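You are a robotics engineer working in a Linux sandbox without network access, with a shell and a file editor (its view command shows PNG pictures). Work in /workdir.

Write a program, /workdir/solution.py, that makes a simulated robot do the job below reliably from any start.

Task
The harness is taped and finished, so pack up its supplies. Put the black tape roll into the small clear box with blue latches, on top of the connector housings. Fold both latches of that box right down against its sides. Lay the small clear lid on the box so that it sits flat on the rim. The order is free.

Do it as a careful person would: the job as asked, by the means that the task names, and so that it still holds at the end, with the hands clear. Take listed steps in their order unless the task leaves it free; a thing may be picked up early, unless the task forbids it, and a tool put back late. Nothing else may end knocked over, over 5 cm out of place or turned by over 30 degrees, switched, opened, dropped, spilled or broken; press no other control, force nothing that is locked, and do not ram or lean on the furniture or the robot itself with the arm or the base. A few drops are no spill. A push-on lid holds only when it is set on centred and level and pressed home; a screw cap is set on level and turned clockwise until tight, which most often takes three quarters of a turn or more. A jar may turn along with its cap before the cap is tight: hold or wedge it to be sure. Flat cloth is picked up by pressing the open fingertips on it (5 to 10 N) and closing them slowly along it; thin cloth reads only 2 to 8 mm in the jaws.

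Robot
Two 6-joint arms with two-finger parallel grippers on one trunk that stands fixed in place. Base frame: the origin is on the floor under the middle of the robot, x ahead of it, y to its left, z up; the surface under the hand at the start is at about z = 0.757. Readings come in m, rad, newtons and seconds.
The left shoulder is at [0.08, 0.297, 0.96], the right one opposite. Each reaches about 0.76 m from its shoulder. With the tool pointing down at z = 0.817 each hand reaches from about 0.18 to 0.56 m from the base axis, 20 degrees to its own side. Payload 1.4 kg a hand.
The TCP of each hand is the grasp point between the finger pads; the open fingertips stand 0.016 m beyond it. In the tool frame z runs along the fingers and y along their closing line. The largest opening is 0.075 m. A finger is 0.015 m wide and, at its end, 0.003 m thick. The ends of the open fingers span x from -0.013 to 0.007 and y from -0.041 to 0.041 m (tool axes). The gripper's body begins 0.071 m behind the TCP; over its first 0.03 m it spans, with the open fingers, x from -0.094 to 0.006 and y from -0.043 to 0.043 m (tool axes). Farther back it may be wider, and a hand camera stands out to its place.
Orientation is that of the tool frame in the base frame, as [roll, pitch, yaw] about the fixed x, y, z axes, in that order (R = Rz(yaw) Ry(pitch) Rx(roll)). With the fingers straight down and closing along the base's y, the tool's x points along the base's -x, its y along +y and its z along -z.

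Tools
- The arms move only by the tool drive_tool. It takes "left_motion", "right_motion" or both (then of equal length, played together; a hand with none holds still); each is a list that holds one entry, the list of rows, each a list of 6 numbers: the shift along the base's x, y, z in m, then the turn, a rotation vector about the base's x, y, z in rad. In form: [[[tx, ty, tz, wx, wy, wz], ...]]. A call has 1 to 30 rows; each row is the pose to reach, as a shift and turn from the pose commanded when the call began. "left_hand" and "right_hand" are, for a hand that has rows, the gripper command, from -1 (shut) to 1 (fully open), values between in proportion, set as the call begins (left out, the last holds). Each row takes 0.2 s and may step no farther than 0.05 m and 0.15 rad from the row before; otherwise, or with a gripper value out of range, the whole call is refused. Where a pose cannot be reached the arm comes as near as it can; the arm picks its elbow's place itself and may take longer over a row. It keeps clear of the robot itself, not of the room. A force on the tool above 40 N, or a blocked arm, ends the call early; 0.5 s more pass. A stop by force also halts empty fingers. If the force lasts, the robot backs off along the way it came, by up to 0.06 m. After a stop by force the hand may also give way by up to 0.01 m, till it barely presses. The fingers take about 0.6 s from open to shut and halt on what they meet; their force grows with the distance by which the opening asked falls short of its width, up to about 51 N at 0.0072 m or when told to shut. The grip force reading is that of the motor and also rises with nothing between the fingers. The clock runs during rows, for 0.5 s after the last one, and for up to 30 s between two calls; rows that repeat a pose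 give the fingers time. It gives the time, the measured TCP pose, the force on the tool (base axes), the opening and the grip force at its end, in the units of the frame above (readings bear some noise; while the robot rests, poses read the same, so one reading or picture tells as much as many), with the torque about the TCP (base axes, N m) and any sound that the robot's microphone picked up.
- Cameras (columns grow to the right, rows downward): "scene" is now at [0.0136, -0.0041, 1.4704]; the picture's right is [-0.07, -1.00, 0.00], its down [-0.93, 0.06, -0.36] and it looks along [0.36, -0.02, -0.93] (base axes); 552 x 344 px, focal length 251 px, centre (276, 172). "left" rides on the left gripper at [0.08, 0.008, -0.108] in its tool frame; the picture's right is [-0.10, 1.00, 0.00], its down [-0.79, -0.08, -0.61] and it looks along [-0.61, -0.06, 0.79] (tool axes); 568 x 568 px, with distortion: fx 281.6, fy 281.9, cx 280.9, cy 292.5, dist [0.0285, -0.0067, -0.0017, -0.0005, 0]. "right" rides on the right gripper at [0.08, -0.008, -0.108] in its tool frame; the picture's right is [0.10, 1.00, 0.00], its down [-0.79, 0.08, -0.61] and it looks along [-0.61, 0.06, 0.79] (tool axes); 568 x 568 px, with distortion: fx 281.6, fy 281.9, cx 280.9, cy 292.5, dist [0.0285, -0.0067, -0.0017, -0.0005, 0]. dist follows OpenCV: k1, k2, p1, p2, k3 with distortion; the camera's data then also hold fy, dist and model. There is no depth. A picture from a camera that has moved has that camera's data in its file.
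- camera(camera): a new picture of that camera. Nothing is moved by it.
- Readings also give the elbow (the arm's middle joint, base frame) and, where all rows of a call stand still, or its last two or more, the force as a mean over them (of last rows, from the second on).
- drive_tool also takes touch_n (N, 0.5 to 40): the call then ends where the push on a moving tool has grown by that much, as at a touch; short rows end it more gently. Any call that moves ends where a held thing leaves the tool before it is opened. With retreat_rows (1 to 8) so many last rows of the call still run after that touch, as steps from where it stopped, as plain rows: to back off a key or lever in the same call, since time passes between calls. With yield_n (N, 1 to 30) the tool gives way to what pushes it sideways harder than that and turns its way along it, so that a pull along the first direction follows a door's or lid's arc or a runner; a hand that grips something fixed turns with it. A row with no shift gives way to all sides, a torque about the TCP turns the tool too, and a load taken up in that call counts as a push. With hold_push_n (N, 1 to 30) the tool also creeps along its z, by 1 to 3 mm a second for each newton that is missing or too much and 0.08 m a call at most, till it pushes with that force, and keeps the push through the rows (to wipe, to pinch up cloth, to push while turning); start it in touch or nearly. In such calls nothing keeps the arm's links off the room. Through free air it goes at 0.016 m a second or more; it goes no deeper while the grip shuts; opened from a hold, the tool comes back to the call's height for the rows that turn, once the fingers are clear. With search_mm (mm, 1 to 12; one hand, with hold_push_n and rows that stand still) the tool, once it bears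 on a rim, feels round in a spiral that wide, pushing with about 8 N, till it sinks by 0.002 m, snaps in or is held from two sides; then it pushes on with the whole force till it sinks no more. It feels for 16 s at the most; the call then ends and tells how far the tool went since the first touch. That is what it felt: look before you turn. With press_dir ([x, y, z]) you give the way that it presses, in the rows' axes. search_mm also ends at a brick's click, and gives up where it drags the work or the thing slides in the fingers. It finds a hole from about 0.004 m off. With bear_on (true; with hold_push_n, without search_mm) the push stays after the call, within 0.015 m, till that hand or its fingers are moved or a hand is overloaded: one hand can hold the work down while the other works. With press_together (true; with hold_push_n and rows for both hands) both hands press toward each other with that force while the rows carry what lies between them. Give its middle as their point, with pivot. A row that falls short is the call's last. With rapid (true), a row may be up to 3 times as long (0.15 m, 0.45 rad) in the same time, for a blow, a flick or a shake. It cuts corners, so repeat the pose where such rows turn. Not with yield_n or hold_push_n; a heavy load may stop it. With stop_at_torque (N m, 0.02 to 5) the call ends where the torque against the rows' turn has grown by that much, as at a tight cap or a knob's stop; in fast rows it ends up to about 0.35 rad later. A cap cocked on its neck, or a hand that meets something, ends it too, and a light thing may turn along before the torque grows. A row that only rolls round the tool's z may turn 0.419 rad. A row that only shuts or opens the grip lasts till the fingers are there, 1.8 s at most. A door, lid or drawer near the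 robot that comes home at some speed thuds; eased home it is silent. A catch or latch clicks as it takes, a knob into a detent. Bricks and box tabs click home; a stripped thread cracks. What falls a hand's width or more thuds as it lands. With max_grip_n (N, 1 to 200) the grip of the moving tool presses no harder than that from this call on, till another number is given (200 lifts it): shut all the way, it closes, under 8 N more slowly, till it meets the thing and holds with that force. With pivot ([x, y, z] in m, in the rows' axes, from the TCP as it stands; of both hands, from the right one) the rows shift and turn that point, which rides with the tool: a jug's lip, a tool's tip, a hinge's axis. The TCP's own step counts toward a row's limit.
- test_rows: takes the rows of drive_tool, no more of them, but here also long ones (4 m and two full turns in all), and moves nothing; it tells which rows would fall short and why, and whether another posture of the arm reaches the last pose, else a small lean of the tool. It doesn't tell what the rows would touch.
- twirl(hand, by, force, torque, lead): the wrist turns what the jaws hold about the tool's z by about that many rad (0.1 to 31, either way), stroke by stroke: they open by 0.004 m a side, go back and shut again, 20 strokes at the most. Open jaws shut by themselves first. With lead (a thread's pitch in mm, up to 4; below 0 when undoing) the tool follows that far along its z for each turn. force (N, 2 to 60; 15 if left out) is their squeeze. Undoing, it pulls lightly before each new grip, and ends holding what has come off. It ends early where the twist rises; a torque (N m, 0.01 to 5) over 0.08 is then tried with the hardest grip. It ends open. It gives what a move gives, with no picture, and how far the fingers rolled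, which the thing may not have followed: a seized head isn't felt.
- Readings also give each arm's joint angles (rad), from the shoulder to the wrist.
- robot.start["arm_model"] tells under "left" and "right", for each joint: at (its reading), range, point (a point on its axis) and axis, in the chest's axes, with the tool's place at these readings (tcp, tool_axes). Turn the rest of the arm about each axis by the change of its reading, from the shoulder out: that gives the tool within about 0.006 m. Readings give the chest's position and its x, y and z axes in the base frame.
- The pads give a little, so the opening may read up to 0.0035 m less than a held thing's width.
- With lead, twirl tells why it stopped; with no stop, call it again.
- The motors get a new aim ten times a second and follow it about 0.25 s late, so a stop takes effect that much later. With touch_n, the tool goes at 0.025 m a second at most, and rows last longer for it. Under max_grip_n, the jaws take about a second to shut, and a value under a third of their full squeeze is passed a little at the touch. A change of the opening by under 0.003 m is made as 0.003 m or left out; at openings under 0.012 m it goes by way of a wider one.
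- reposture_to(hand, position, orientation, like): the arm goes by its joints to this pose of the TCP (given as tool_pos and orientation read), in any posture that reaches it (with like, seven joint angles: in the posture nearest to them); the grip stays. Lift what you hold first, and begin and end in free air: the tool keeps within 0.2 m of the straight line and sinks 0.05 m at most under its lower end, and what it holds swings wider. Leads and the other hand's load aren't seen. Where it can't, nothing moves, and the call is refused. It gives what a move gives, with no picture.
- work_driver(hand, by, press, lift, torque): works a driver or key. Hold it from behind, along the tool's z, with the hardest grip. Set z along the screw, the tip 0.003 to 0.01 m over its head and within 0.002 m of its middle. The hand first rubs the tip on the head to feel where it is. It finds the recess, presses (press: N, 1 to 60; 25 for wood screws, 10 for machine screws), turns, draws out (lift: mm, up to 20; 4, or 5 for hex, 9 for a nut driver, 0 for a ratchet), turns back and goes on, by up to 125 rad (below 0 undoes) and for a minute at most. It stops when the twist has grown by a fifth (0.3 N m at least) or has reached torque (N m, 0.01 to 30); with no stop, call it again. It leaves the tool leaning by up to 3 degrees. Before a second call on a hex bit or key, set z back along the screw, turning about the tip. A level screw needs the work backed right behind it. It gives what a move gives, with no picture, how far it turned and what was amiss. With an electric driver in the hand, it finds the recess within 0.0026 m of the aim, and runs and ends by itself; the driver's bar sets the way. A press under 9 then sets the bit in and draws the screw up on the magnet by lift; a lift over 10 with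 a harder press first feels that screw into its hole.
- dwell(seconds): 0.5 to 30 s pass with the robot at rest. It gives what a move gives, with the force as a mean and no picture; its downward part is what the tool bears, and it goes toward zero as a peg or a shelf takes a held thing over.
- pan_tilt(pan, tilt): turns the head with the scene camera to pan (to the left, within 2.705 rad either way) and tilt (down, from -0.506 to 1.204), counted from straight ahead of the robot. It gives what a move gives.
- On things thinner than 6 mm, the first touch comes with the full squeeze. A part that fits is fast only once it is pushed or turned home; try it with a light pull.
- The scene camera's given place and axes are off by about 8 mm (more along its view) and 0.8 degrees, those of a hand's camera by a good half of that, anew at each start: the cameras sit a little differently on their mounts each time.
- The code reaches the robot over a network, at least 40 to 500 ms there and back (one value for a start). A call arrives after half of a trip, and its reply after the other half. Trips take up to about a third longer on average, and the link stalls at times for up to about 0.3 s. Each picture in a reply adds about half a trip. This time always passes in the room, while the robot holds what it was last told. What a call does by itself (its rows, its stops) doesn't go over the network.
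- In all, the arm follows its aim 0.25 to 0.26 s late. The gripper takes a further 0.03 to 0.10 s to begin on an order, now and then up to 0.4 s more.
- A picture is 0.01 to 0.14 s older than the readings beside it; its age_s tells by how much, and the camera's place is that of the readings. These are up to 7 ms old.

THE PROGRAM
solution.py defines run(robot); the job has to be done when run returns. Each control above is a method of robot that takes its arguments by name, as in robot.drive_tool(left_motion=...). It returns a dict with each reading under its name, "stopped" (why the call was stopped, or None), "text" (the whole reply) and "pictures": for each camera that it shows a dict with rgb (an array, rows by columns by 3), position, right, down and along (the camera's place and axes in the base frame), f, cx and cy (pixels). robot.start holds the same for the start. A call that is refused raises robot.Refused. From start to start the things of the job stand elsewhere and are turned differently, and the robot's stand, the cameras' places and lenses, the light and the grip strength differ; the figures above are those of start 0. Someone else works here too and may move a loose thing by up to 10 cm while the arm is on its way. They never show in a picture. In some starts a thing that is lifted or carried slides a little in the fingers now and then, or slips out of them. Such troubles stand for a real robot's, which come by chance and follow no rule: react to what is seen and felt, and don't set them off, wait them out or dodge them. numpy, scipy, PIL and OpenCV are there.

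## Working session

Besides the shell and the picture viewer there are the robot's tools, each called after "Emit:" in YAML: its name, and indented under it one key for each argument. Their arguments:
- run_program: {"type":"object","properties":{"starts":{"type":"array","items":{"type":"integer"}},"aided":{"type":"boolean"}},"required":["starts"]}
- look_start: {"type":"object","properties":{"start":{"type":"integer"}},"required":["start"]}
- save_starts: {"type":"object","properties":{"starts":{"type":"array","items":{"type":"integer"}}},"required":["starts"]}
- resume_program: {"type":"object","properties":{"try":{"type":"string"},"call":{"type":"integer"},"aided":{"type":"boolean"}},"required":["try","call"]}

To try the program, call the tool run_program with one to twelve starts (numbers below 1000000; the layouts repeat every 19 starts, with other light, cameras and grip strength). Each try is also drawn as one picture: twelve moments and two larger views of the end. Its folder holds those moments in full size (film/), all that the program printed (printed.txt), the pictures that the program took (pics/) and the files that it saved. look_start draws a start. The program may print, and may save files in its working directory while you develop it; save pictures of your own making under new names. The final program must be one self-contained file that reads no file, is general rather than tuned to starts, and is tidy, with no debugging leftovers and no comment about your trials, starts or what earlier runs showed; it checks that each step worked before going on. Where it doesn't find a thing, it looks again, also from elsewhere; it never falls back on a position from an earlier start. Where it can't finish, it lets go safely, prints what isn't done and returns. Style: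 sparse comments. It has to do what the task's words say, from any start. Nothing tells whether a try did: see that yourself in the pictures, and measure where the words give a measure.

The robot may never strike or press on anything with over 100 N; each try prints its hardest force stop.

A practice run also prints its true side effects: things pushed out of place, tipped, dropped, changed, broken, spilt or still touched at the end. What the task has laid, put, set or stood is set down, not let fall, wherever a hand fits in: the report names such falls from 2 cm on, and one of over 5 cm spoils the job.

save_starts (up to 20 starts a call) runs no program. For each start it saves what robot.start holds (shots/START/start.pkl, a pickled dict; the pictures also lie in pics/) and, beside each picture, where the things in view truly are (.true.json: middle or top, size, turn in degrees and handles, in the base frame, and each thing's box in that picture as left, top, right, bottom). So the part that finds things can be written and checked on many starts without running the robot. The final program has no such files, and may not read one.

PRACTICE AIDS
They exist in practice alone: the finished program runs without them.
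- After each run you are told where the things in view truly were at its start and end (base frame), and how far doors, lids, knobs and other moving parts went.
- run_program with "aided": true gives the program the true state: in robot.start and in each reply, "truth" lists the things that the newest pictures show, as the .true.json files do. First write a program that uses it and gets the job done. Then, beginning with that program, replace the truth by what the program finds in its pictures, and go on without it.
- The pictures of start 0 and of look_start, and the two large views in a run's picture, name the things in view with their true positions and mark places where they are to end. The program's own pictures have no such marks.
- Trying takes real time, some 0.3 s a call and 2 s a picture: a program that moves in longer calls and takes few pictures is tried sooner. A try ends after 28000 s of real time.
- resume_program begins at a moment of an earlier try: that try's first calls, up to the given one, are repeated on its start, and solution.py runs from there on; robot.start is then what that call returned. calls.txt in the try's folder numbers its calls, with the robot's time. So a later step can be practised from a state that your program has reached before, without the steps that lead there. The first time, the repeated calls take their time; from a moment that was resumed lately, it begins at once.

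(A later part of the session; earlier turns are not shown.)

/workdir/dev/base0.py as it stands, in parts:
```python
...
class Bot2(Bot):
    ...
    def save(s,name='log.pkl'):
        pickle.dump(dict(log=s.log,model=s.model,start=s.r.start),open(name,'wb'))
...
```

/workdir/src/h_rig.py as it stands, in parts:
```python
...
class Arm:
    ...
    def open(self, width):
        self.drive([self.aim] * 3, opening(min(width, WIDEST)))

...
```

```bash
cd /workdir && sed -n 1555,1825p solution.py
```

```text
            least, best = cost, way
    return best


# ---------------------------------------------------------------- the job

ROUNDS = 20
Carried = collections.namedtuple("Carried", "arm thing grasp width held")


class Job:
    def __init__(self, robot):
        self.rig = Rig(robot)
        self.arms, self.rng = self.rig.arms, self.rig.rng
        self.table = WORK_AREA[2]
        self.box = self.home = self.tape = self.lid = self.tester = None
        self.holder = self.carried = self.way = None
        self.tape_greyness = self.lid_contrast = None
        self.at_box = self.packed = self.seen_twice = False
        self.surveyed, self.lost, self.flat = [], True, np.zeros(2, bool)

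    def others(self, apart_from=None, floor=0.012):
        """Obstacles other than the box. The floor allows for the leads and small parts that lie about."""
        absent = (None, apart_from, self.carried and self.carried.thing)
        things = [thing.obstacle() for thing in (self.tape, self.lid) if thing not in absent]
        return [slab(self.table + floor), CHEST, self.tester, *things]

    def everything(self, apart_from=None, floor=0.012):
        return self.others(apart_from, floor) + self.box.blocks()

    def anything(self):
        """Obstacles while it is not known where things are."""
        return [slab(self.table + 0.06), CHEST]

    def park(self, arm, blocks=None):
        if np.abs(arm.q - arm.rest).max() > 0.1:
            arm.travel(arm.rest, blocks or self.everything())

    def clear_away(self, arm):
        if arm.tip[2] < self.table + 0.085:
            arm.relax()
            if not len(arm.load):
                arm.open(arm.width + 0.02)
                arm.withdraw(-0.025 * arm.pose[1][:, 2])
            arm.withdraw(max(self.table + 0.095 - arm.tip[2], 0.01) * Z)
        if not len(arm.load):
            self.park(arm, self.anything())

    def let_go(self):
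        """Open, raise and park the hands, except that one which carries a thing keeps it."""
        if self.carried:
            arm, held = self.carried.arm, self.carried.held
            if not len(arm.load) or abs(arm.width - held) > 0.5 * held:
                self.forget_load()
        for arm in 2 * sorted(self.arms, key=lambda arm: arm is self.holder):
            with contextlib.suppress(Setback):  # the other arm may have to make room first
                self.clear_away(arm)
        self.holder = None

    # ------------------------------------------------------------ looking

    def look_round(self, arm, targets, count, steep=False):
        if len(arm.load):
            return [arm.look()]
        views = []
        for q in viewpoints(arm, targets, count, self.anything(), self.rng, steep):
            arm.travel(q, self.anything(), 1)
            views.append(arm.look())
        self.park(arm, self.anything())
        return views

    def survey(self):
        """Look at the table from many postures, and fit the arms' errors and the table's height to the pictures."""
        self.rig.call("pan_tilt", pan=0, tilt=0.95)
        box = spot_box([self.rig.overview()], self.table)
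        middle = box.centre if box else WORK_AREA
        views = self.look_round(self.rig.left, [middle, middle, WORK_AREA - 0.1 * X], 12)
        views += self.look_round(self.rig.right, [middle, WORK_AREA - [0.12, 0.13, 0], WORK_AREA + [0.07, -0.2, 0]], 15)
        table = calibrate(views, [arm.chain for arm in self.arms])
        if table is None:
            for arm in self.arms:
                arm.chain.error = ERROR_MEAN.copy()
            raise Setback("the pictures do not fit together")
        self.table, self.surveyed = table, views
        return views

    def look_again(self):
        anywhere = [np.r_[self.rng.uniform(0.35, 0.68), self.rng.uniform(-0.4, 0.3), self.table] for _ in range(3)]
        places = [self.box and self.box.centre, self.tape and self.tape.top, self.lid and self.lid.centre]
        targets = [np.r_[place[:2], self.table + 0.01] for place in places if place is not None]
        targets += anywhere if len(targets) < 3 or self.lost else []
        return [view for arm in self.arms for view in self.look_round(arm, targets, len(targets) + 1, not self.lost)]

    def observe(self):
        """Find out how everything stands."""
        views = self.look_again() if self.surveyed else self.survey()
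        self.lost = True
        box = find_box(views, self.table, self.box)
        if box is None:
            raise Setback("the box was not found")
        if not self.box or not self.at_box and np.linalg.norm(box.centre - self.box.centre) > 0.03:
            self.home = box  # it stays where someone else has put it
        old, self.box, self.at_box, carried = self.box, box, False, self.carried and self.carried.thing
        self.flat &= (box.folded > FOLDED) | bool(self.packed)
        if self.packed:
            self.tape = Tape(following((self.tape.top, DOWN), old, box)[0], self.tape.scale)
        elif not isinstance(carried, Tape):
            self.tape = find_tape(views, self.table, box, self.tape)
            self.packed = self.tape and box.obstacle()(self.tape.top) < -0.01
            self.tape_greyness = self.tape and self.tape.greyness(views)
        tape = [self.tape.obstacle()] if self.tape else []
        self.tester = self.tester or find_tester(self.surveyed, self.table, tape + [box.obstacle()])
        if not isinstance(carried, Lid):
            before, covered = self.lid, self.packed and self.tape.greyness(views) > 1.55 * self.tape_greyness
            self.lid = find_lid(views, self.table, box, [self.tester] + tape, covered)
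            self.lid_contrast = self.lid and self.lid.contrast(views)
            self.seen_twice = self.lid and before and self.lid.matches(before)
        if not (self.tape and self.lid):
            raise Setback(f"the {'lid' if self.tape else 'tape'} was not found")
        self.lost = False

    def go_to(self, way):
        arm, other = way.arm, self.rig.other(way.arm)
        self.way = way
        if other is not self.holder:
            self.park(other)
        arm.travel(way.q[0], self.everything(), None if self.carried else opening(way.width))

    def check_box(self, view, folds=(0.02, 0.02)):
        box = self.box.refined([view], [0.004, 0.004, 0.0005, 0.03, 0.001, *folds])
        if not box.fits([view], bare=True):
            raise Setback("the box is not as it was expected")
        self.box = box

    def come_to(self, way):
        """Bring a hand to the start of a way at the box, look, and return the poses for the box as it stands."""
        old, self.at_box = self.box, bool(self.holder)
        self.go_to(way)
        self.check_box(way.arm.look())
        if np.linalg.norm(self.box.centre - old.centre) > 0.015:
            raise Setback("the box has moved")
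        poses, self.at_box = [following(pose, old, self.box) for pose in way.poses], True
        way.arm.settle(poses[0], 0.003)
        return poses

    # ------------------------------------------------------------ the box and its latches

    def take_box(self, way):
        arm, poses = way.arm, self.come_to(way)
        arm.slide(poses[1], step=0.01)
        arm.settle(poses[1], 0.002)
        self.holder = arm
        arm.shut(30)
        if not 0.001 < arm.width < 0.006:
            raise Setback("the fingers missed the wall of the box")
        return poses

    def leave_box(self):
        if self.holder:
            self.park(self.rig.other(self.holder))
            arm, self.holder = self.holder, None
            arm.relax()
            arm.open(0.024)
            arm.withdraw(0.04 * Z)

    def move_box(self, centre, yaw):
        self.leave_box()
        goal = Box(np.r_[centre[:2], self.box.centre[2]], yaw, self.box.scale, self.box.folded)
        found = ranked(way for arm in self.arms for way in moving_ways(arm, self.box, self.others(), goal))
        if not found:
            raise Setback("the box cannot be turned")
        arm, grasp = found[0].arm, self.take_box(found[0])[1]
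        box = self.box
        stages = [Box(box.centre + s * (goal.centre - box.centre), box.yaw + s * wrap(yaw - box.yaw, np.pi), box.scale,
                      box.folded) for s in np.linspace(0.2, 1, 5)]
        arm.slide(*[following(grasp, box, stage) for stage in stages], step=0.004)
        self.box = stages[-1]
        self.leave_box()
        self.check_box(arm.look())

    def hold_box(self, work, side):
        """Hold the box down so that the other hand can work on a latch. Returns the way of that hand."""
        cost, way, hold = paired(self.arms, work, self.box, self.others(), side)
        if self.holder:
            standing, aimed = (self.holder.balls(q)[0] for q in (self.holder.q, self.holder.aimed_joints()))
            for option in work(self.rig.other(self.holder), self.box, self.others(), side):
                if option.cost < cost + 1 and arm_gap(option, standing, aimed) > 0.02:
                    return option
        if way is None:
            raise Setback("a latch is out of reach")
        self.leave_box()
        old = self.box
        self.take_box(hold)
        hold.arm.push(hold.arm.q, -HOLD_DOWN * Z)
        return way._replace(poses=[following(pose, old, self.box) for pose in way.poses])

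    def tilt_latch(self, side):
        way = self.hold_box(tilting_ways, side)
        arm = way.arm
        _, *arc, clear = self.come_to(way)
        arm.slide(arc[0], step=0.01)
        arm.settle(arc[0], 0.002)
        arm.shut(50)
        if not 0.003 < arm.width < 0.014:
            raise Setback("the fingers missed a latch")
        arm.slide(*arc[1:], step=0.005)
        across = arm.pose[1][:, 1]
        self.box = self.box.with_fold(side, np.arctan(-across[2] / (across @ self.box.out(side))))
        arm.relax()
        arm.open(way.width)
        arm.slide(clear)
        self.check_latch(arm, side, TILTED)

    def sweep_latch(self, side, least):
        way = self.hold_box(sweeping_ways, side)
        arm, holder = way.arm, self.holder
        _, first, _, last, clear = self.come_to(way)
        out, held_at = self.box.out(side), holder.tip
        hub = shifted(last, -SWEEP_RADIUS * spoke(out, SWEEP_END))
        arm.slide(first, step=0.01)
        arm.settle(first, 0.002)
        angle, force, slid = self.box.folded[side] - 0.5, 2.5, 0.0
        while angle < SWEEP_END - 0.2 and force < (23 if angle > 2.2 else 31) and slid > -0.0085:
            goal = shifted(hub, SWEEP_RADIUS * spoke(out, min(angle + 0.35, SWEEP_END - 0.15)))
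            outward = np.clip(slid / 0.01, 0, 0.45)  # against the fingertips' sliding toward the hinge
            arm.push(arm.joints_for(goal), force * spoke(out, 0.62 * angle + 2.1 - outward))
            hub, held_at = shifted(hub, (holder.tip - held_at) * [1, 1, 0]), holder.tip
            reached = arm.tip - tip_of(hub) + FLEX * force * Z
            angle, before = np.arccos(np.clip(reached[2] / (SWEEP_RADIUS + 0.003), -1, 1)), angle
            slid = SWEEP_RADIUS * np.sin(angle) - reached @ out
            force += 2.5 * (angle < before + 0.12)
        self.box = self.box.with_fold(side, min(angle, SWEEP_END))
        arm.relax()
        arm.withdraw(clear[0] - last[0] + 0.02 * Z)
        self.check_latch(arm, side, least)
        self.leave_box()

    def squeeze_latch(self, side):
        self.leave_box()
        found = [way for arm in self.arms for way in squeezing_ways(arm, self.box, self.others(), side)[:1]]
        if not found:
            raise Setback("a latch is out of reach")
        way = min(found, key=lambda way: way.cost + 0.3 * np.abs(way.q[0] - way.arm.q).max())
        arm = way.arm
        _, bite, rolled, clear = self.come_to(way)
        for _ in range(4):
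            arm.slide(bite, step=0.01)
            arm.settle(bite, 0.002)
            arm.shut(100, 0.0145)
            if arm.width < 0.024:
                break
            arm.slide(rolled, step=0.002)
            arm.open(way.width)
        else:
            raise Setback("a latch does not give way")
        self.box = self.box.with_fold(side, max(self.box.folded[side], 2.9))
        arm.open(0.04)
        above_lip = shifted(rolled, 0.008 * Z)
        arm.slide(above_lip, step=0.01)
        arm.settle(above_lip, 0.0015)
        arm.shut(100)
        if not 0.008 < arm.width < 0.0145:
            raise Setback("a latch was not squeezed flat")
        self.box, self.flat[side] = self.box.with_fold(side, np.pi), True
        arm.open(0.04)
        arm.slide(clear)
        self.check_box(arm.look())

    def check_latch(self, arm, side, fold):
        self.check_box(arm.look(), 0.02 + 0.2 * np.eye(2)[side])
        if self.box.folded[side] < fold:
```

View /workdir/runs/065_start343/film.png

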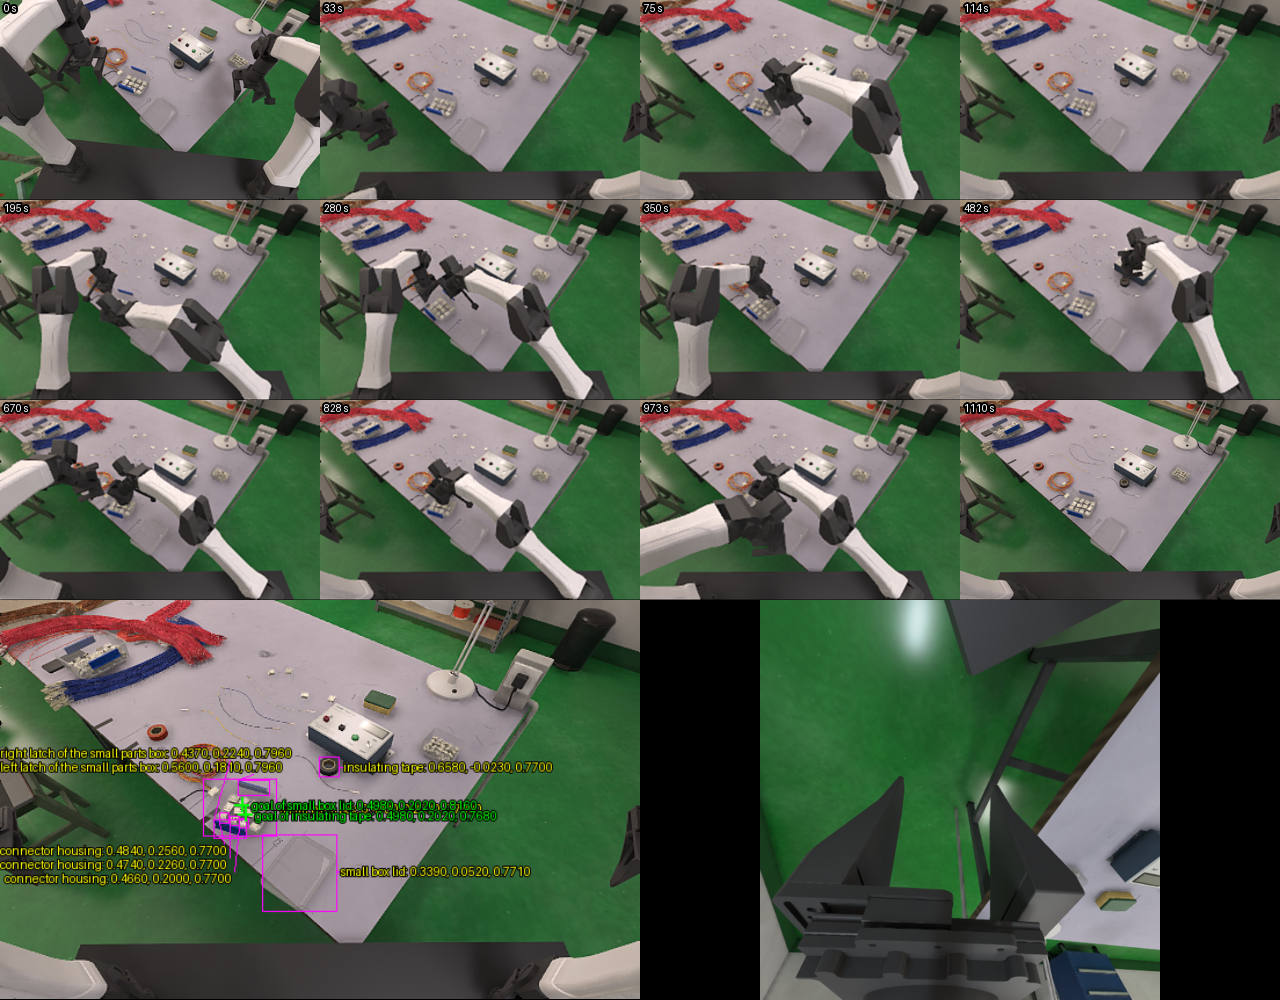

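```bash
cd /workdir && ls src dev; wc -l src/*; cat dev/build.sh dev/final.sh; ls runs/065_start343/pics | grep png | tr '\n' ' '
```

```text
dev:
a.png
a1.png
a2.png
an1.py
b.png
ba_054_start202.pkl
ba_061_start210.pkl
ba_061_start216.pkl
ba_062_start217.pkl
ba_062_start221.pkl
ba_062_start222.pkl
ba_062_start223.pkl
ba_062_start226.pkl
base0.py
build.sh
cal0.pkl
cal1.pkl
cal7.pkl
calib.py
camerr.py
drawbox.py
dry.py
e1.py
e2.py
e3.py
e4.py
e5.py
e6.py
fake.py
final.sh
final_v1.py
fit1.py
kin0.py
lag.py
lidsides.npy
load.py
mk_onbox.py
mont.py
o0.txt
o17.txt
onbox.pkl
plan1.py
sfm.py
solution_x12.py
src_v4
src_v5
src_v6
src_v7
src_v8
sub.py
t1.py
t10.py
t11.py
t12.py
t13.py
t14.py
t15.py
t16.py
t17.py
t18.py
t19.py
t2.py
t20.py
t21.py
t22.py
t23.py
t24.py
t25.py
t26.py
t27.py
t28.py
t29.py
t3.py
t30.py
t31.py
t32.py
t33.py
t34.py
t35.py
t36.py
t37.py
t38.py
t39.py
t4.py
t40.py
t41.py
t42.py
t43.py
t44.py
t45.py
t46.py
t47.py
t48.py
t49.py
t5.py
t50.py
t51.py
t52.py
t53.py
t54.py
t55.py
t56.py
t57.py
t58.py
t59.py
t6.py
t60.py
t61.py
t62.py
t63.py
t64.py
t65.py
t66.py
t67.py
t68.py
t7.py
t8.py
t80.py
t81.py
t82.py
t83.py
t84.py
t85.py
t86.py
t9.py
tab.py
tcal.py
tips.py
unused.py
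which
x1.py
x10.py
x11.py
x12.py
x13.py
x14.py
x15.py
x16.py
x17.py
x2.py
x3.py
x4.py
x5.py
x6.py
x7.py
x8.py
x9.py
x_common.py
z.py

src:
a_geom.py
b_kin.py
c_body.py
d_view.py
e_calib.py
f_box.py
g_things.py
h_rig.py
i_plan.py
j_job.py
   68 src/a_geom.py
   99 src/b_kin.py
   75 src/c_body.py
  121 src/d_view.py
  238 src/e_calib.py
  220 src/f_box.py
  233 src/g_things.py
  243 src/h_rig.py
  260 src/i_plan.py
  437 src/j_job.py
 1994 total
#!/bin/bash
# dev/build.sh xN : experiment build
cd /workdir; cat src/[a-z]_*.py dev/x_common.py dev/$1.py > solution.py; python3 -c "import ast;ast.parse(open('solution.py').read())"
#!/bin/bash
cd /workdir; cat src/[a-z]_*.py | grep -v "^\s*LOG(" > solution.py; python3 -c "import ast;ast.parse(open('solution.py').read())"; awk 'length>120{print FILENAME": "FNR": "length}' solution.py; wc -l solution.py
000_left.png 000_right.png 000_scene.png 005_scene.png 007_left.png 010_left.png 012_left.png 016_left.png 018_left.png 021_left.png 023_left.png 026_left.png 028_left.png 032_left.png 035_left.png 037_left.png 041_right.png 044_right.png 046_right.png 049_right.png 051_right.png 054_right.png 056_right.png 059_right.png 061_right.png 064_right.png 068_right.png 070_right.png 073_right.png 077_right.png 079_right.png 084_left.png 094_right.png 106_right.png 109_right.png 124_right.png 135_left.png 145_left.png 148_left.png 157_left.png 160_left.png 169_right.png 179_right.png 181_right.png 200_right.png 209_left.png 220_left.png 228_left.png 230_left.png 232_left.png 235_left.png 240_right.png 242_right.png 245_right.png 249_right.png 253_left.png 262_left.png 270_left.png 273_left.png 275_left.png 279_left.png 284_right.png 286_right.png 288_right.png 291_right.png 296_right.png 310_right.png 315_left.png 317_left.png 319_left.png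 322_left.png 324_right.png 326_right.png 331_left.png 333_left.png 335_left.png 337_left.png 340_right.png 342_right.png 347_left.png 349_left.png 352_left.png 354_left.png 357_right.png 359_right.png 363_left.png 366_left.png 369_left.png 371_left.png 375_right.png 377_right.png 383_left.png 385_left.png 387_left.png 391_left.png 393_right.png 395_right.png 399_left.png 403_left.png 407_left.png 409_left.png 411_right.png 413_right.png 417_left.png 419_left.png 422_left.png 425_left.png 428_right.png 430_right.png 434_left.png 436_left.png 439_left.png 441_left.png 444_right.png 447_right.png 451_left.png 453_left.png 455_left.png 459_left.png 462_right.png 464_right.png 471_left.png 473_left.png 475_left.png 479_left.png 482_right.png 484_right.png 488_left.png 490_left.png 494_left.png 496_left.png 499_right.png 501_right.png 505_left.png 507_left.png 509_left.png 512_left.png 515_right.png 518_right.png 522_left.png 524_left.png 527_left.png 529_left.png 533_right.png 535_right.png 539_left.png 541_left.png 545_left.png 547_left.png 550_right.png 552_right.png 556_left.png 558_left.png 560_left.png 563_left.png 567_right.png 569_right.png 575_left.png 577_left.png 581_left.png 583_left.png 585_right.png 587_right.png 591_left.png 593_left.png 595_left.png 598_left.png 602_right.png 604_right.png 
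```

```bash
cd /workdir && python3 - <<EOF
from PIL import Image
names=['310_right','326_right','377_right','464_right','552_right','604_right']
im=Image.new('RGB',(568*3,568*2))
for i,n in enumerate(names):
    im.paste(Image.open(f'runs/065_start343/pics/{n}.png').convert('RGB'),(568*(i%3),568*(i//3)))
im.save('dev/a.png')
EOF
cat src/f_box.py; cat src/d_view.py
```

```text
# ---------------------------------------------------------------- finding the box

BOX_HALF = np.array([0.0575, 0.075])  # across the latches and along them, at the rim
BOX_HEIGHT, BOX_WALL, BOX_DRAFT, HOUSINGS = 0.055, 0.0025, 0.085, 0.014
HINGE_OUT, HINGE_UP, LATCH_HALF = 0.064, 0.049, 0.0418
LATCH_SECTION = np.array([[3, -1.5], [-1.5, -1.5], [-8, 24], [-7.5, 25.5], [1.6, 24.5]]) / 1000  # upright: out, up
BLUE = (0.045, 0.14)


def table_colour(view):
    if "white" not in view.cache:
        free = view.free()
        uv = np.round(view.project(grid(WORK_AREA, 0.3, 0.008))).reshape(-1, 2).astype(int)
        u, v = uv[((uv >= 0) & (uv < free.shape[::-1])).all(1)].T
        colours = view.rgb[v, u][free[v, u]].astype(float)
        colours = colours[(colours[:, 1] < 1.25 * colours[:, [0, 2]].min(1)) & (colours[:, 2] < 1.7 * colours[:, 0])]
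        colours = colours if len(colours) > 20 else np.full((1, 3), 140.0)
        view.cache["white"] = np.median(colours[colours.sum(1) >= np.percentile(colours.sum(1), 40)], axis=0)
    return view.cache["white"]


def relative(view):
    return view.rgb / table_colour(view)


def blueness(view):
    c = cv2.GaussianBlur(relative(view), (0, 0), 0.7)
    return np.clip((c[..., 2] - c[..., :2].max(-1)) / np.maximum(c[..., 2] + 0.1, 0.7), 0, 0.4)


def level_crossings(image, value):
    """Sub-pixel points at which an image passes a value, and the directions in which it falls there."""
    slope = np.nan_to_num(np.dstack(np.gradient(cv2.blur(image, (3, 3)))[::-1]))
    found = []
    for a, b, step in ((image[:-1], image[1:], [0, 1]), (image[:, :-1], image[:, 1:], [1, 0])):
        rows, cols = np.nonzero((a - value) * (b - value) < 0)
        share = (value - a[rows, cols]) / (b[rows, cols] - a[rows, cols])
        found.append(np.c_[np.c_[cols, rows] + share[:, None] * step, -unit(slope[rows, cols] + 1e-9)])
    return np.hsplit(np.concatenate(found)[::2], 2)


def outside_hull(view, corners, xy, outward):
    """Distance in pixels from edge points to that part of a convex body's outline which faces as they do."""
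    local = (corners - view.t) @ view.R
    flat = local[:, :2] / np.maximum(local[:, 2:], 0.02)
    hull = flat[cv2.convexHull(flat.astype(np.float32), returnPoints=False).ravel()]
    edges = np.roll(hull, -1, 0) - hull
    normals = unit(np.c_[edges[:, 1], -edges[:, 0]])
    beyond = (xy @ normals.T - (hull * normals).sum(1)) * view.f[0]
    return (beyond - 30 * (outward @ normals.T < 0)).max(1)


def best_match(pattern, step, turns):
    """Score, offset from the middle and turn at which every image of pattern(x, y) fits its kernel best."""
    flat = grid(np.zeros(3), 0.11, step)
    best = (-np.inf,)
    for turn in turns:
        local = flat @ rot(turn * Z)
        scores = np.min([cv2.filter2D(image.astype(np.float32), -1, kernel.astype(np.float32),
                                      borderType=cv2.BORDER_CONSTANT)
                         for image, kernel in pattern(local[..., 0], local[..., 1])], axis=0)
        cell = np.unravel_index(scores.argmax(), scores.shape)
        best = max(best, (scores[cell], *((np.array(cell) - len(scores) // 2) * step), turn))
    return best[0], np.array([best[1], best[2], 0]), best[3]


def versus(inside, outside):
    return inside / inside.sum() - outside / outside.sum()


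class Box:
    """The box: the middle of its foot, its turn and size, and how far each latch is folded from upright."""

    def __init__(self, centre, yaw, scale=1.0, folded=(0.0, 0.0)):
        self.centre, self.yaw, self.scale, self.folded = centre, yaw, scale, np.array(folded, float)

    def out(self, side):
        return level(self.yaw + side * np.pi)

    def rim(self):
        return self.centre + self.scale * BOX_HEIGHT * Z

    def hinge(self, side):
        return self.centre + self.scale * (HINGE_OUT * self.out(side) + HINGE_UP * Z)

    def latch(self, side):
        out = self.out(side)
        along = np.cross(Z, out)
        section = LATCH_SECTION @ [out, Z] @ rot(self.folded[side] * along).T
        return self.hinge(side) + self.scale * np.r_[section + LATCH_HALF * along, section - LATCH_HALF * along]

    def wall(self, k):
        """Middle, axes and half sizes of a wall: 0 and 2 bear the latches, 1 and 3 are the short ones."""
        out = level(self.yaw + k * np.pi / 2)
        along = np.cross(Z, out)
        axes = rot(BOX_DRAFT * along) @ np.c_[out, along, Z]
        top = self.centre + self.scale * ((BOX_HALF[k % 2] - BOX_WALL / 2) * out + BOX_HEIGHT * Z)
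        half = self.scale * np.array([BOX_WALL / 2, BOX_HALF[1 - k % 2], BOX_HEIGHT / 2])
        return top - half[2] * axes[:, 2], axes, half

    def latch_block(self, side):
        out = self.out(side)
        along = np.cross(Z, out)
        axes = rot(self.folded[side] * along) @ np.c_[out, along, Z]
        return block(self.hinge(side) + axes @ [-0.003, 0, 0.012], axes, [0.005, LATCH_HALF, 0.0135])

    def obstacle(self):
        return block(self.centre, rot(self.yaw * Z), self.scale * np.r_[BOX_HALF + [0.008, 0], BOX_HEIGHT])

    def blocks(self):
        """The four walls, the two latches and the housings."""
        housings = block(self.centre, rot(self.yaw * Z), np.r_[BOX_HALF - 0.005, HOUSINGS])
        return [block(*self.wall(k)) for k in range(4)] + [self.latch_block(0), self.latch_block(1), housings]

    def blind_spots(self, view):
        """A layer that is NaN at the latches and 0 elsewhere."""
        mask = np.zeros(view.rgb.shape[:2], np.uint8)
        for side in (0, 1):
            fill_hull(mask, view.project(self.latch(side)))
        return np.where(cv2.dilate(mask, np.ones((9, 9))), np.nan, 0)

    def covered(self, view, side, margin=0):
        """Blueness of the pixels inside a latch's outline."""
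        blue = view.layer(blueness)
        mask = np.zeros(blue.shape, np.uint8)
        fill_hull(mask, view.project(self.latch(side)))
        values = blue[cv2.dilate(mask, np.ones((2 * margin + 1,) * 2)) > 0]
        return values[np.isfinite(values)]

    def edge_level(self, view, side):
        """Blueness at a latch's edge, which is lower where it is seen through clear plastic."""
        return np.clip(0.45 * np.percentile(np.r_[0, self.covered(view, side, 10)], 85), *BLUE)

    def agreement(self, views, bare=False):
        """For each latch, its blue pixels and the share of blue inside its outline less that round it.

        Unless the box is known to be bare, a latch behind its wall may be hidden by the lid.
        """
        counts = np.zeros((4, 2))
        for view, side in itertools.product(views, (0, 1)):
            edge = self.edge_level(view, side)
            inside, near, far = (self.covered(view, side, margin) > edge for margin in (0, 3, 8))
            behind_wall = self.folded[side] > 1.8 and (view.t - self.hinge(side)) @ self.out(side) < -0.015
            expected = inside.sum() if behind_wall and not bare else len(inside)
            counts[:, side] += inside.sum(), expected, far.sum() - near.sum(), len(far) - len(near)
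        return counts[0], (counts[0] + 100) / (counts[1] + 100) - counts[2] / (counts[3] + 200)

    def fits(self, views, bare=False):
        blue, share = self.agreement(views, bare)
        return blue.sum() > 300 and share.min() > 0.38 and share.mean() > 0.55

    def with_fold(self, side, fold):
        return Box(self.centre, self.yaw, self.scale, np.where(np.arange(2) == side, fold, self.folded))

    def refined(self, views, spread, gates=(30, 12, 5, 3)):
        """The box fitted to the blue outlines. spread: how far x, y, z, turn, size and the two folds may be off."""
        def box(x):
            return Box(x[:3], x[3], x[4], x[5:])

        def misses(x, outlines):
            latches = [box(x).latch(side) for side in (0, 1)]
            return [outside_hull(view, latches[side], *np.hsplit(points, 2)) for view, side, points in outlines]

        x = prior = np.r_[self.centre, self.yaw, self.scale, self.folded]
        spread, outlines = np.array(spread), []
        for view, side in itertools.product(views, (0, 1)):
            uv, outward = level_crossings(view.layer(blueness), self.edge_level(view, side))
            if len(uv):
                outlines.append((view, side, np.c_[view.normalised(uv), outward]))
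        for gate in gates:
            near = [(view, side, points[np.abs(miss) < gate])
                    for (view, side, points), miss in zip(outlines, misses(x, outlines))]
            near = [outline for outline in near if len(outline[2]) > 8]

            def residuals(x):
                miss = np.concatenate([np.zeros(0)] + misses(x, near)) / (gate / 5)
                return np.r_[0.3 * miss / (1 + miss ** 2) ** 0.25, (x - prior) / spread]

            x = optimize.least_squares(residuals, x, x_scale=spread, max_nfev=10).x
        return box(x)


def spot_box(views, table, folded=(0.0, 0.0)):
    """Rough place of the box, or None."""
    middle = np.r_[WORK_AREA[:2], table]
    places = [Box(np.zeros(3), 0, 1, folded).latch(side).mean(0) for side in (0, 1)]
    blues = [blend(views, blueness, grid(middle + place[2] * Z, 0.36, 0.003))[0] for place in places]

    def latches(x, y):
        for place, blue in zip(places, blues):
            bar = (np.abs(x - place[0]) < 0.005) & (np.abs(y) < 0.04)
            yield blue, versus(bar, (np.abs(x - place[0]) < 0.045) & (np.abs(y) < 0.065) & ~bar)

    score, offset, yaw = best_match(latches, 0.003, np.arange(0, np.pi * (1 + (np.ptp(folded) > 0.3)), 0.06))
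    return Box(middle + offset, yaw, 1, folded) if score > 0.06 else None


def find_box(views, table, expected):
    """The box where it is expected or, failing that, wherever it stands and however its latches are; or None."""
    def guesses():
        if expected:
            yield Box(np.r_[expected.centre[:2], table], expected.yaw, expected.scale, expected.folded), 0.03
            yield spot_box(views, table, expected.folded), 0.03
        for folded in (0, 0), (0, 1.3), (0, np.pi), (1.3, np.pi), (np.pi, np.pi):
            yield spot_box(views, table, folded), 0.3

    found = []
    for box, doubt in (guess for guess in guesses() if guess[0]):
        for gates in (30, 12), (30, 12, 5, 3):
            box = box.refined(views, [0.007, 0.007, doubt / 100, 0.07, doubt / 40, doubt, doubt], gates)
        if box.fits(views):
            found.append(box)
            if box.agreement(views)[1].min() > 0.7:
                break
    box = max(found, default=None, key=lambda box: np.dot(*box.agreement(views)))
    if box and expected and np.cos(box.yaw - expected.yaw) < 0:
        return Box(box.centre, box.yaw + np.pi, box.scale, box.folded[::-1])
    return box


# ---------------------------------------------------------------- pictures

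class View:
    """One picture with its camera. A hand camera's pose is corrected by its arm's errors."""

    def __init__(self, picture, arms, arm=None, load=()):
        self.rgb = np.ascontiguousarray(picture["rgb"])
        self.f = np.array([picture["f"], picture.get("fy", picture["f"])], float)
        self.centre = np.array([picture["cx"], picture["cy"]], float) - 0.5
        self.dist = np.array(picture.get("dist", np.zeros(5)), float)
        self.read_t = np.array(picture["position"], float)
        self.read_R = square_up(np.c_[picture["right"], picture["down"], picture["along"]])
        self.postures = [(a.chain, a.q, a.width) for a in arms]
        self.chain, self.load = arm and arm.chain, load
        if arm:
            self.q, self.slack, self.tool_pose, self.width = arm.q, arm.slack, arm.read, arm.width
        self.t, self.R = self.predicted()[:2]
        self.cache = {}

    def mounted(self):
        e = self.chain.error
        return self.read_t + self.tool_pose[1] @ e[MOUNT_SHIFT], self.read_R @ rot(e[MOUNT_TURN])

    def predicted(self):
        """The camera's pose by the arm's errors, and its derivative (turn, shift) by them."""
        if self.chain is None:
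            return self.read_t, self.read_R, None
        t, R, points, axes = self.chain.carry(self.q, self.slack, *self.mounted())
        joint = np.r_[axes.T, np.cross(axes, t - points).T]
        J = np.zeros((6, len(ERROR_MEAN)))
        J[:, OFFSET], J[:, SAG], J[:, PLAY] = joint, joint * self.chain.gravity(self.q), joint * self.slack
        J[:3, MOUNT_TURN], J[3:, MOUNT_SHIFT], J[3:, FOOT_SHIFT] = R, self.tool_pose[1], np.eye(3)
        return t, R, J

    def pixels(self, local):
        """Pixels of points in the camera's frame; far outside the picture for what it cannot see."""
        depth = np.maximum(local[..., 2], 1e-3)
        x, y = local[..., 0] / depth, local[..., 1] / depth
        r2 = np.minimum(x * x + y * y, 4.0)
        k1, k2, p1, p2, k3 = self.dist
        radial = 1 + r2 * (k1 + r2 * (k2 + r2 * k3))
        u = x * radial + 2 * p1 * x * y + p2 * (r2 + 2 * x * x)
        v = y * radial + 2 * p2 * x * y + p1 * (r2 + 2 * y * y)
        uv = np.stack([u, v], -1) * self.f + self.centre
        return np.where((r2 < 4.0)[..., None] & (local[..., 2:] > 0.01), uv, -1e4)

    def project(self, points):
        return self.pixels((np.asarray(points) - self.t) @ self.R)

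    def project_tool(self, points):
        """Pixels of points given in the frame of the camera's own tool."""
        (p, R), (t, axes) = self.tool_pose, self.mounted()
        return self.pixels((p + points @ R.T - t) @ axes)

    def normalised(self, uv):
        K = np.array([[self.f[0], 0, self.centre[0]], [0, self.f[1], self.centre[1]], [0, 0, 1]])
        return cv2.undistortPoints(np.asarray(uv, float).reshape(-1, 1, 2), K, self.dist).reshape(-1, 2)

    def free(self, margin=4):
        """Mask of the pixels that the robot does not hide."""
        hidden = np.zeros(self.rgb.shape[:2], np.uint8)
        if self.chain:
            for side in (-1, 1):
                sections = [[[x, side * (self.width / 2 + y), z] for x in (edge, 0.006) for y in (0, t)]
                            for z, edge, t in np.r_[FINGER, [[-0.07, -0.092, 0.024]]]]
                for pair in zip(sections, sections[1:]):
                    fill_hull(hidden, self.project_tool(np.concatenate(pair)))
            rail = itertools.product((-0.094, 0.007), (-0.042, 0.042), (-0.064, -0.11))
            fill_hull(hidden, self.project_tool(np.array(list(rail))))
            hidden[-60:] = 1
            for ball in self.load:
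                fill_hull(hidden, self.project_tool(ball[:3] + ball[3] * BALL))
        for chain, q, width in self.postures:
            centres, radii = arm_balls(chain, q, width)
            first = len(radii) - UPPER_ARM if chain is self.chain else 0
            for centre, radius in zip(centres[first:], radii[first:]):
                fill_hull(hidden, self.project(centre + (radius + 0.004) * BALL))
        return cv2.dilate(hidden, cv2.getStructuringElement(cv2.MORPH_ELLIPSE, (2 * margin + 1,) * 2)) == 0

    def layer(self, measure):
        """An image made by measure(view), NaN where the robot is in the way."""
        if measure not in self.cache:
            if "free" not in self.cache:
                self.cache["free"] = self.free()
            self.cache[measure] = measure(self).astype(np.float32)
            self.cache[measure][~self.cache["free"]] = np.nan
        return self.cache[measure]

    def sample(self, measure, points):
        """Values of a layer at a two-dimensional array of points; NaN where they are not seen."""
        uv = self.project(points).astype(np.float32)
        return cv2.remap(self.layer(measure), uv, None, cv2.INTER_LINEAR, borderValue=(np.nan,) * 4)


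BALL = unit([v for v in itertools.product((-1, 0, 1), repeat=3) if any(v)])


def fill_hull(image, pixels):
    pixels = pixels[pixels[:, 0] > -5000]
    if len(pixels) > 2:
        cv2.fillConvexPoly(image, cv2.convexHull(np.round(pixels).astype(np.int32)), 1)


def grid(centre, reach, step):
    """A level square of points about a centre, indexed by x then y."""
    steps = np.arange(-round(reach / step), round(reach / step) + 1) * step
    return centre + steps[:, None, None] * X + steps[:, None] * Y


def blend(views, measure, points):
    """Mean of a layer over the views that see each point, near ones counting more, and how many do."""
    total = weight = count = 0
    for view in views:
        values = view.sample(measure, points)
        seen = np.isfinite(values)
        near = (view.t[2] - points[..., 2]) / np.linalg.norm(points - view.t, axis=-1) ** 3
        near = near.reshape(near.shape + (1,) * (values.ndim - 2)) * seen
        total, weight, count = total + np.nan_to_num(values) * near, weight + near, count + seen
    return total / np.maximum(weight, 1e-9), count
```

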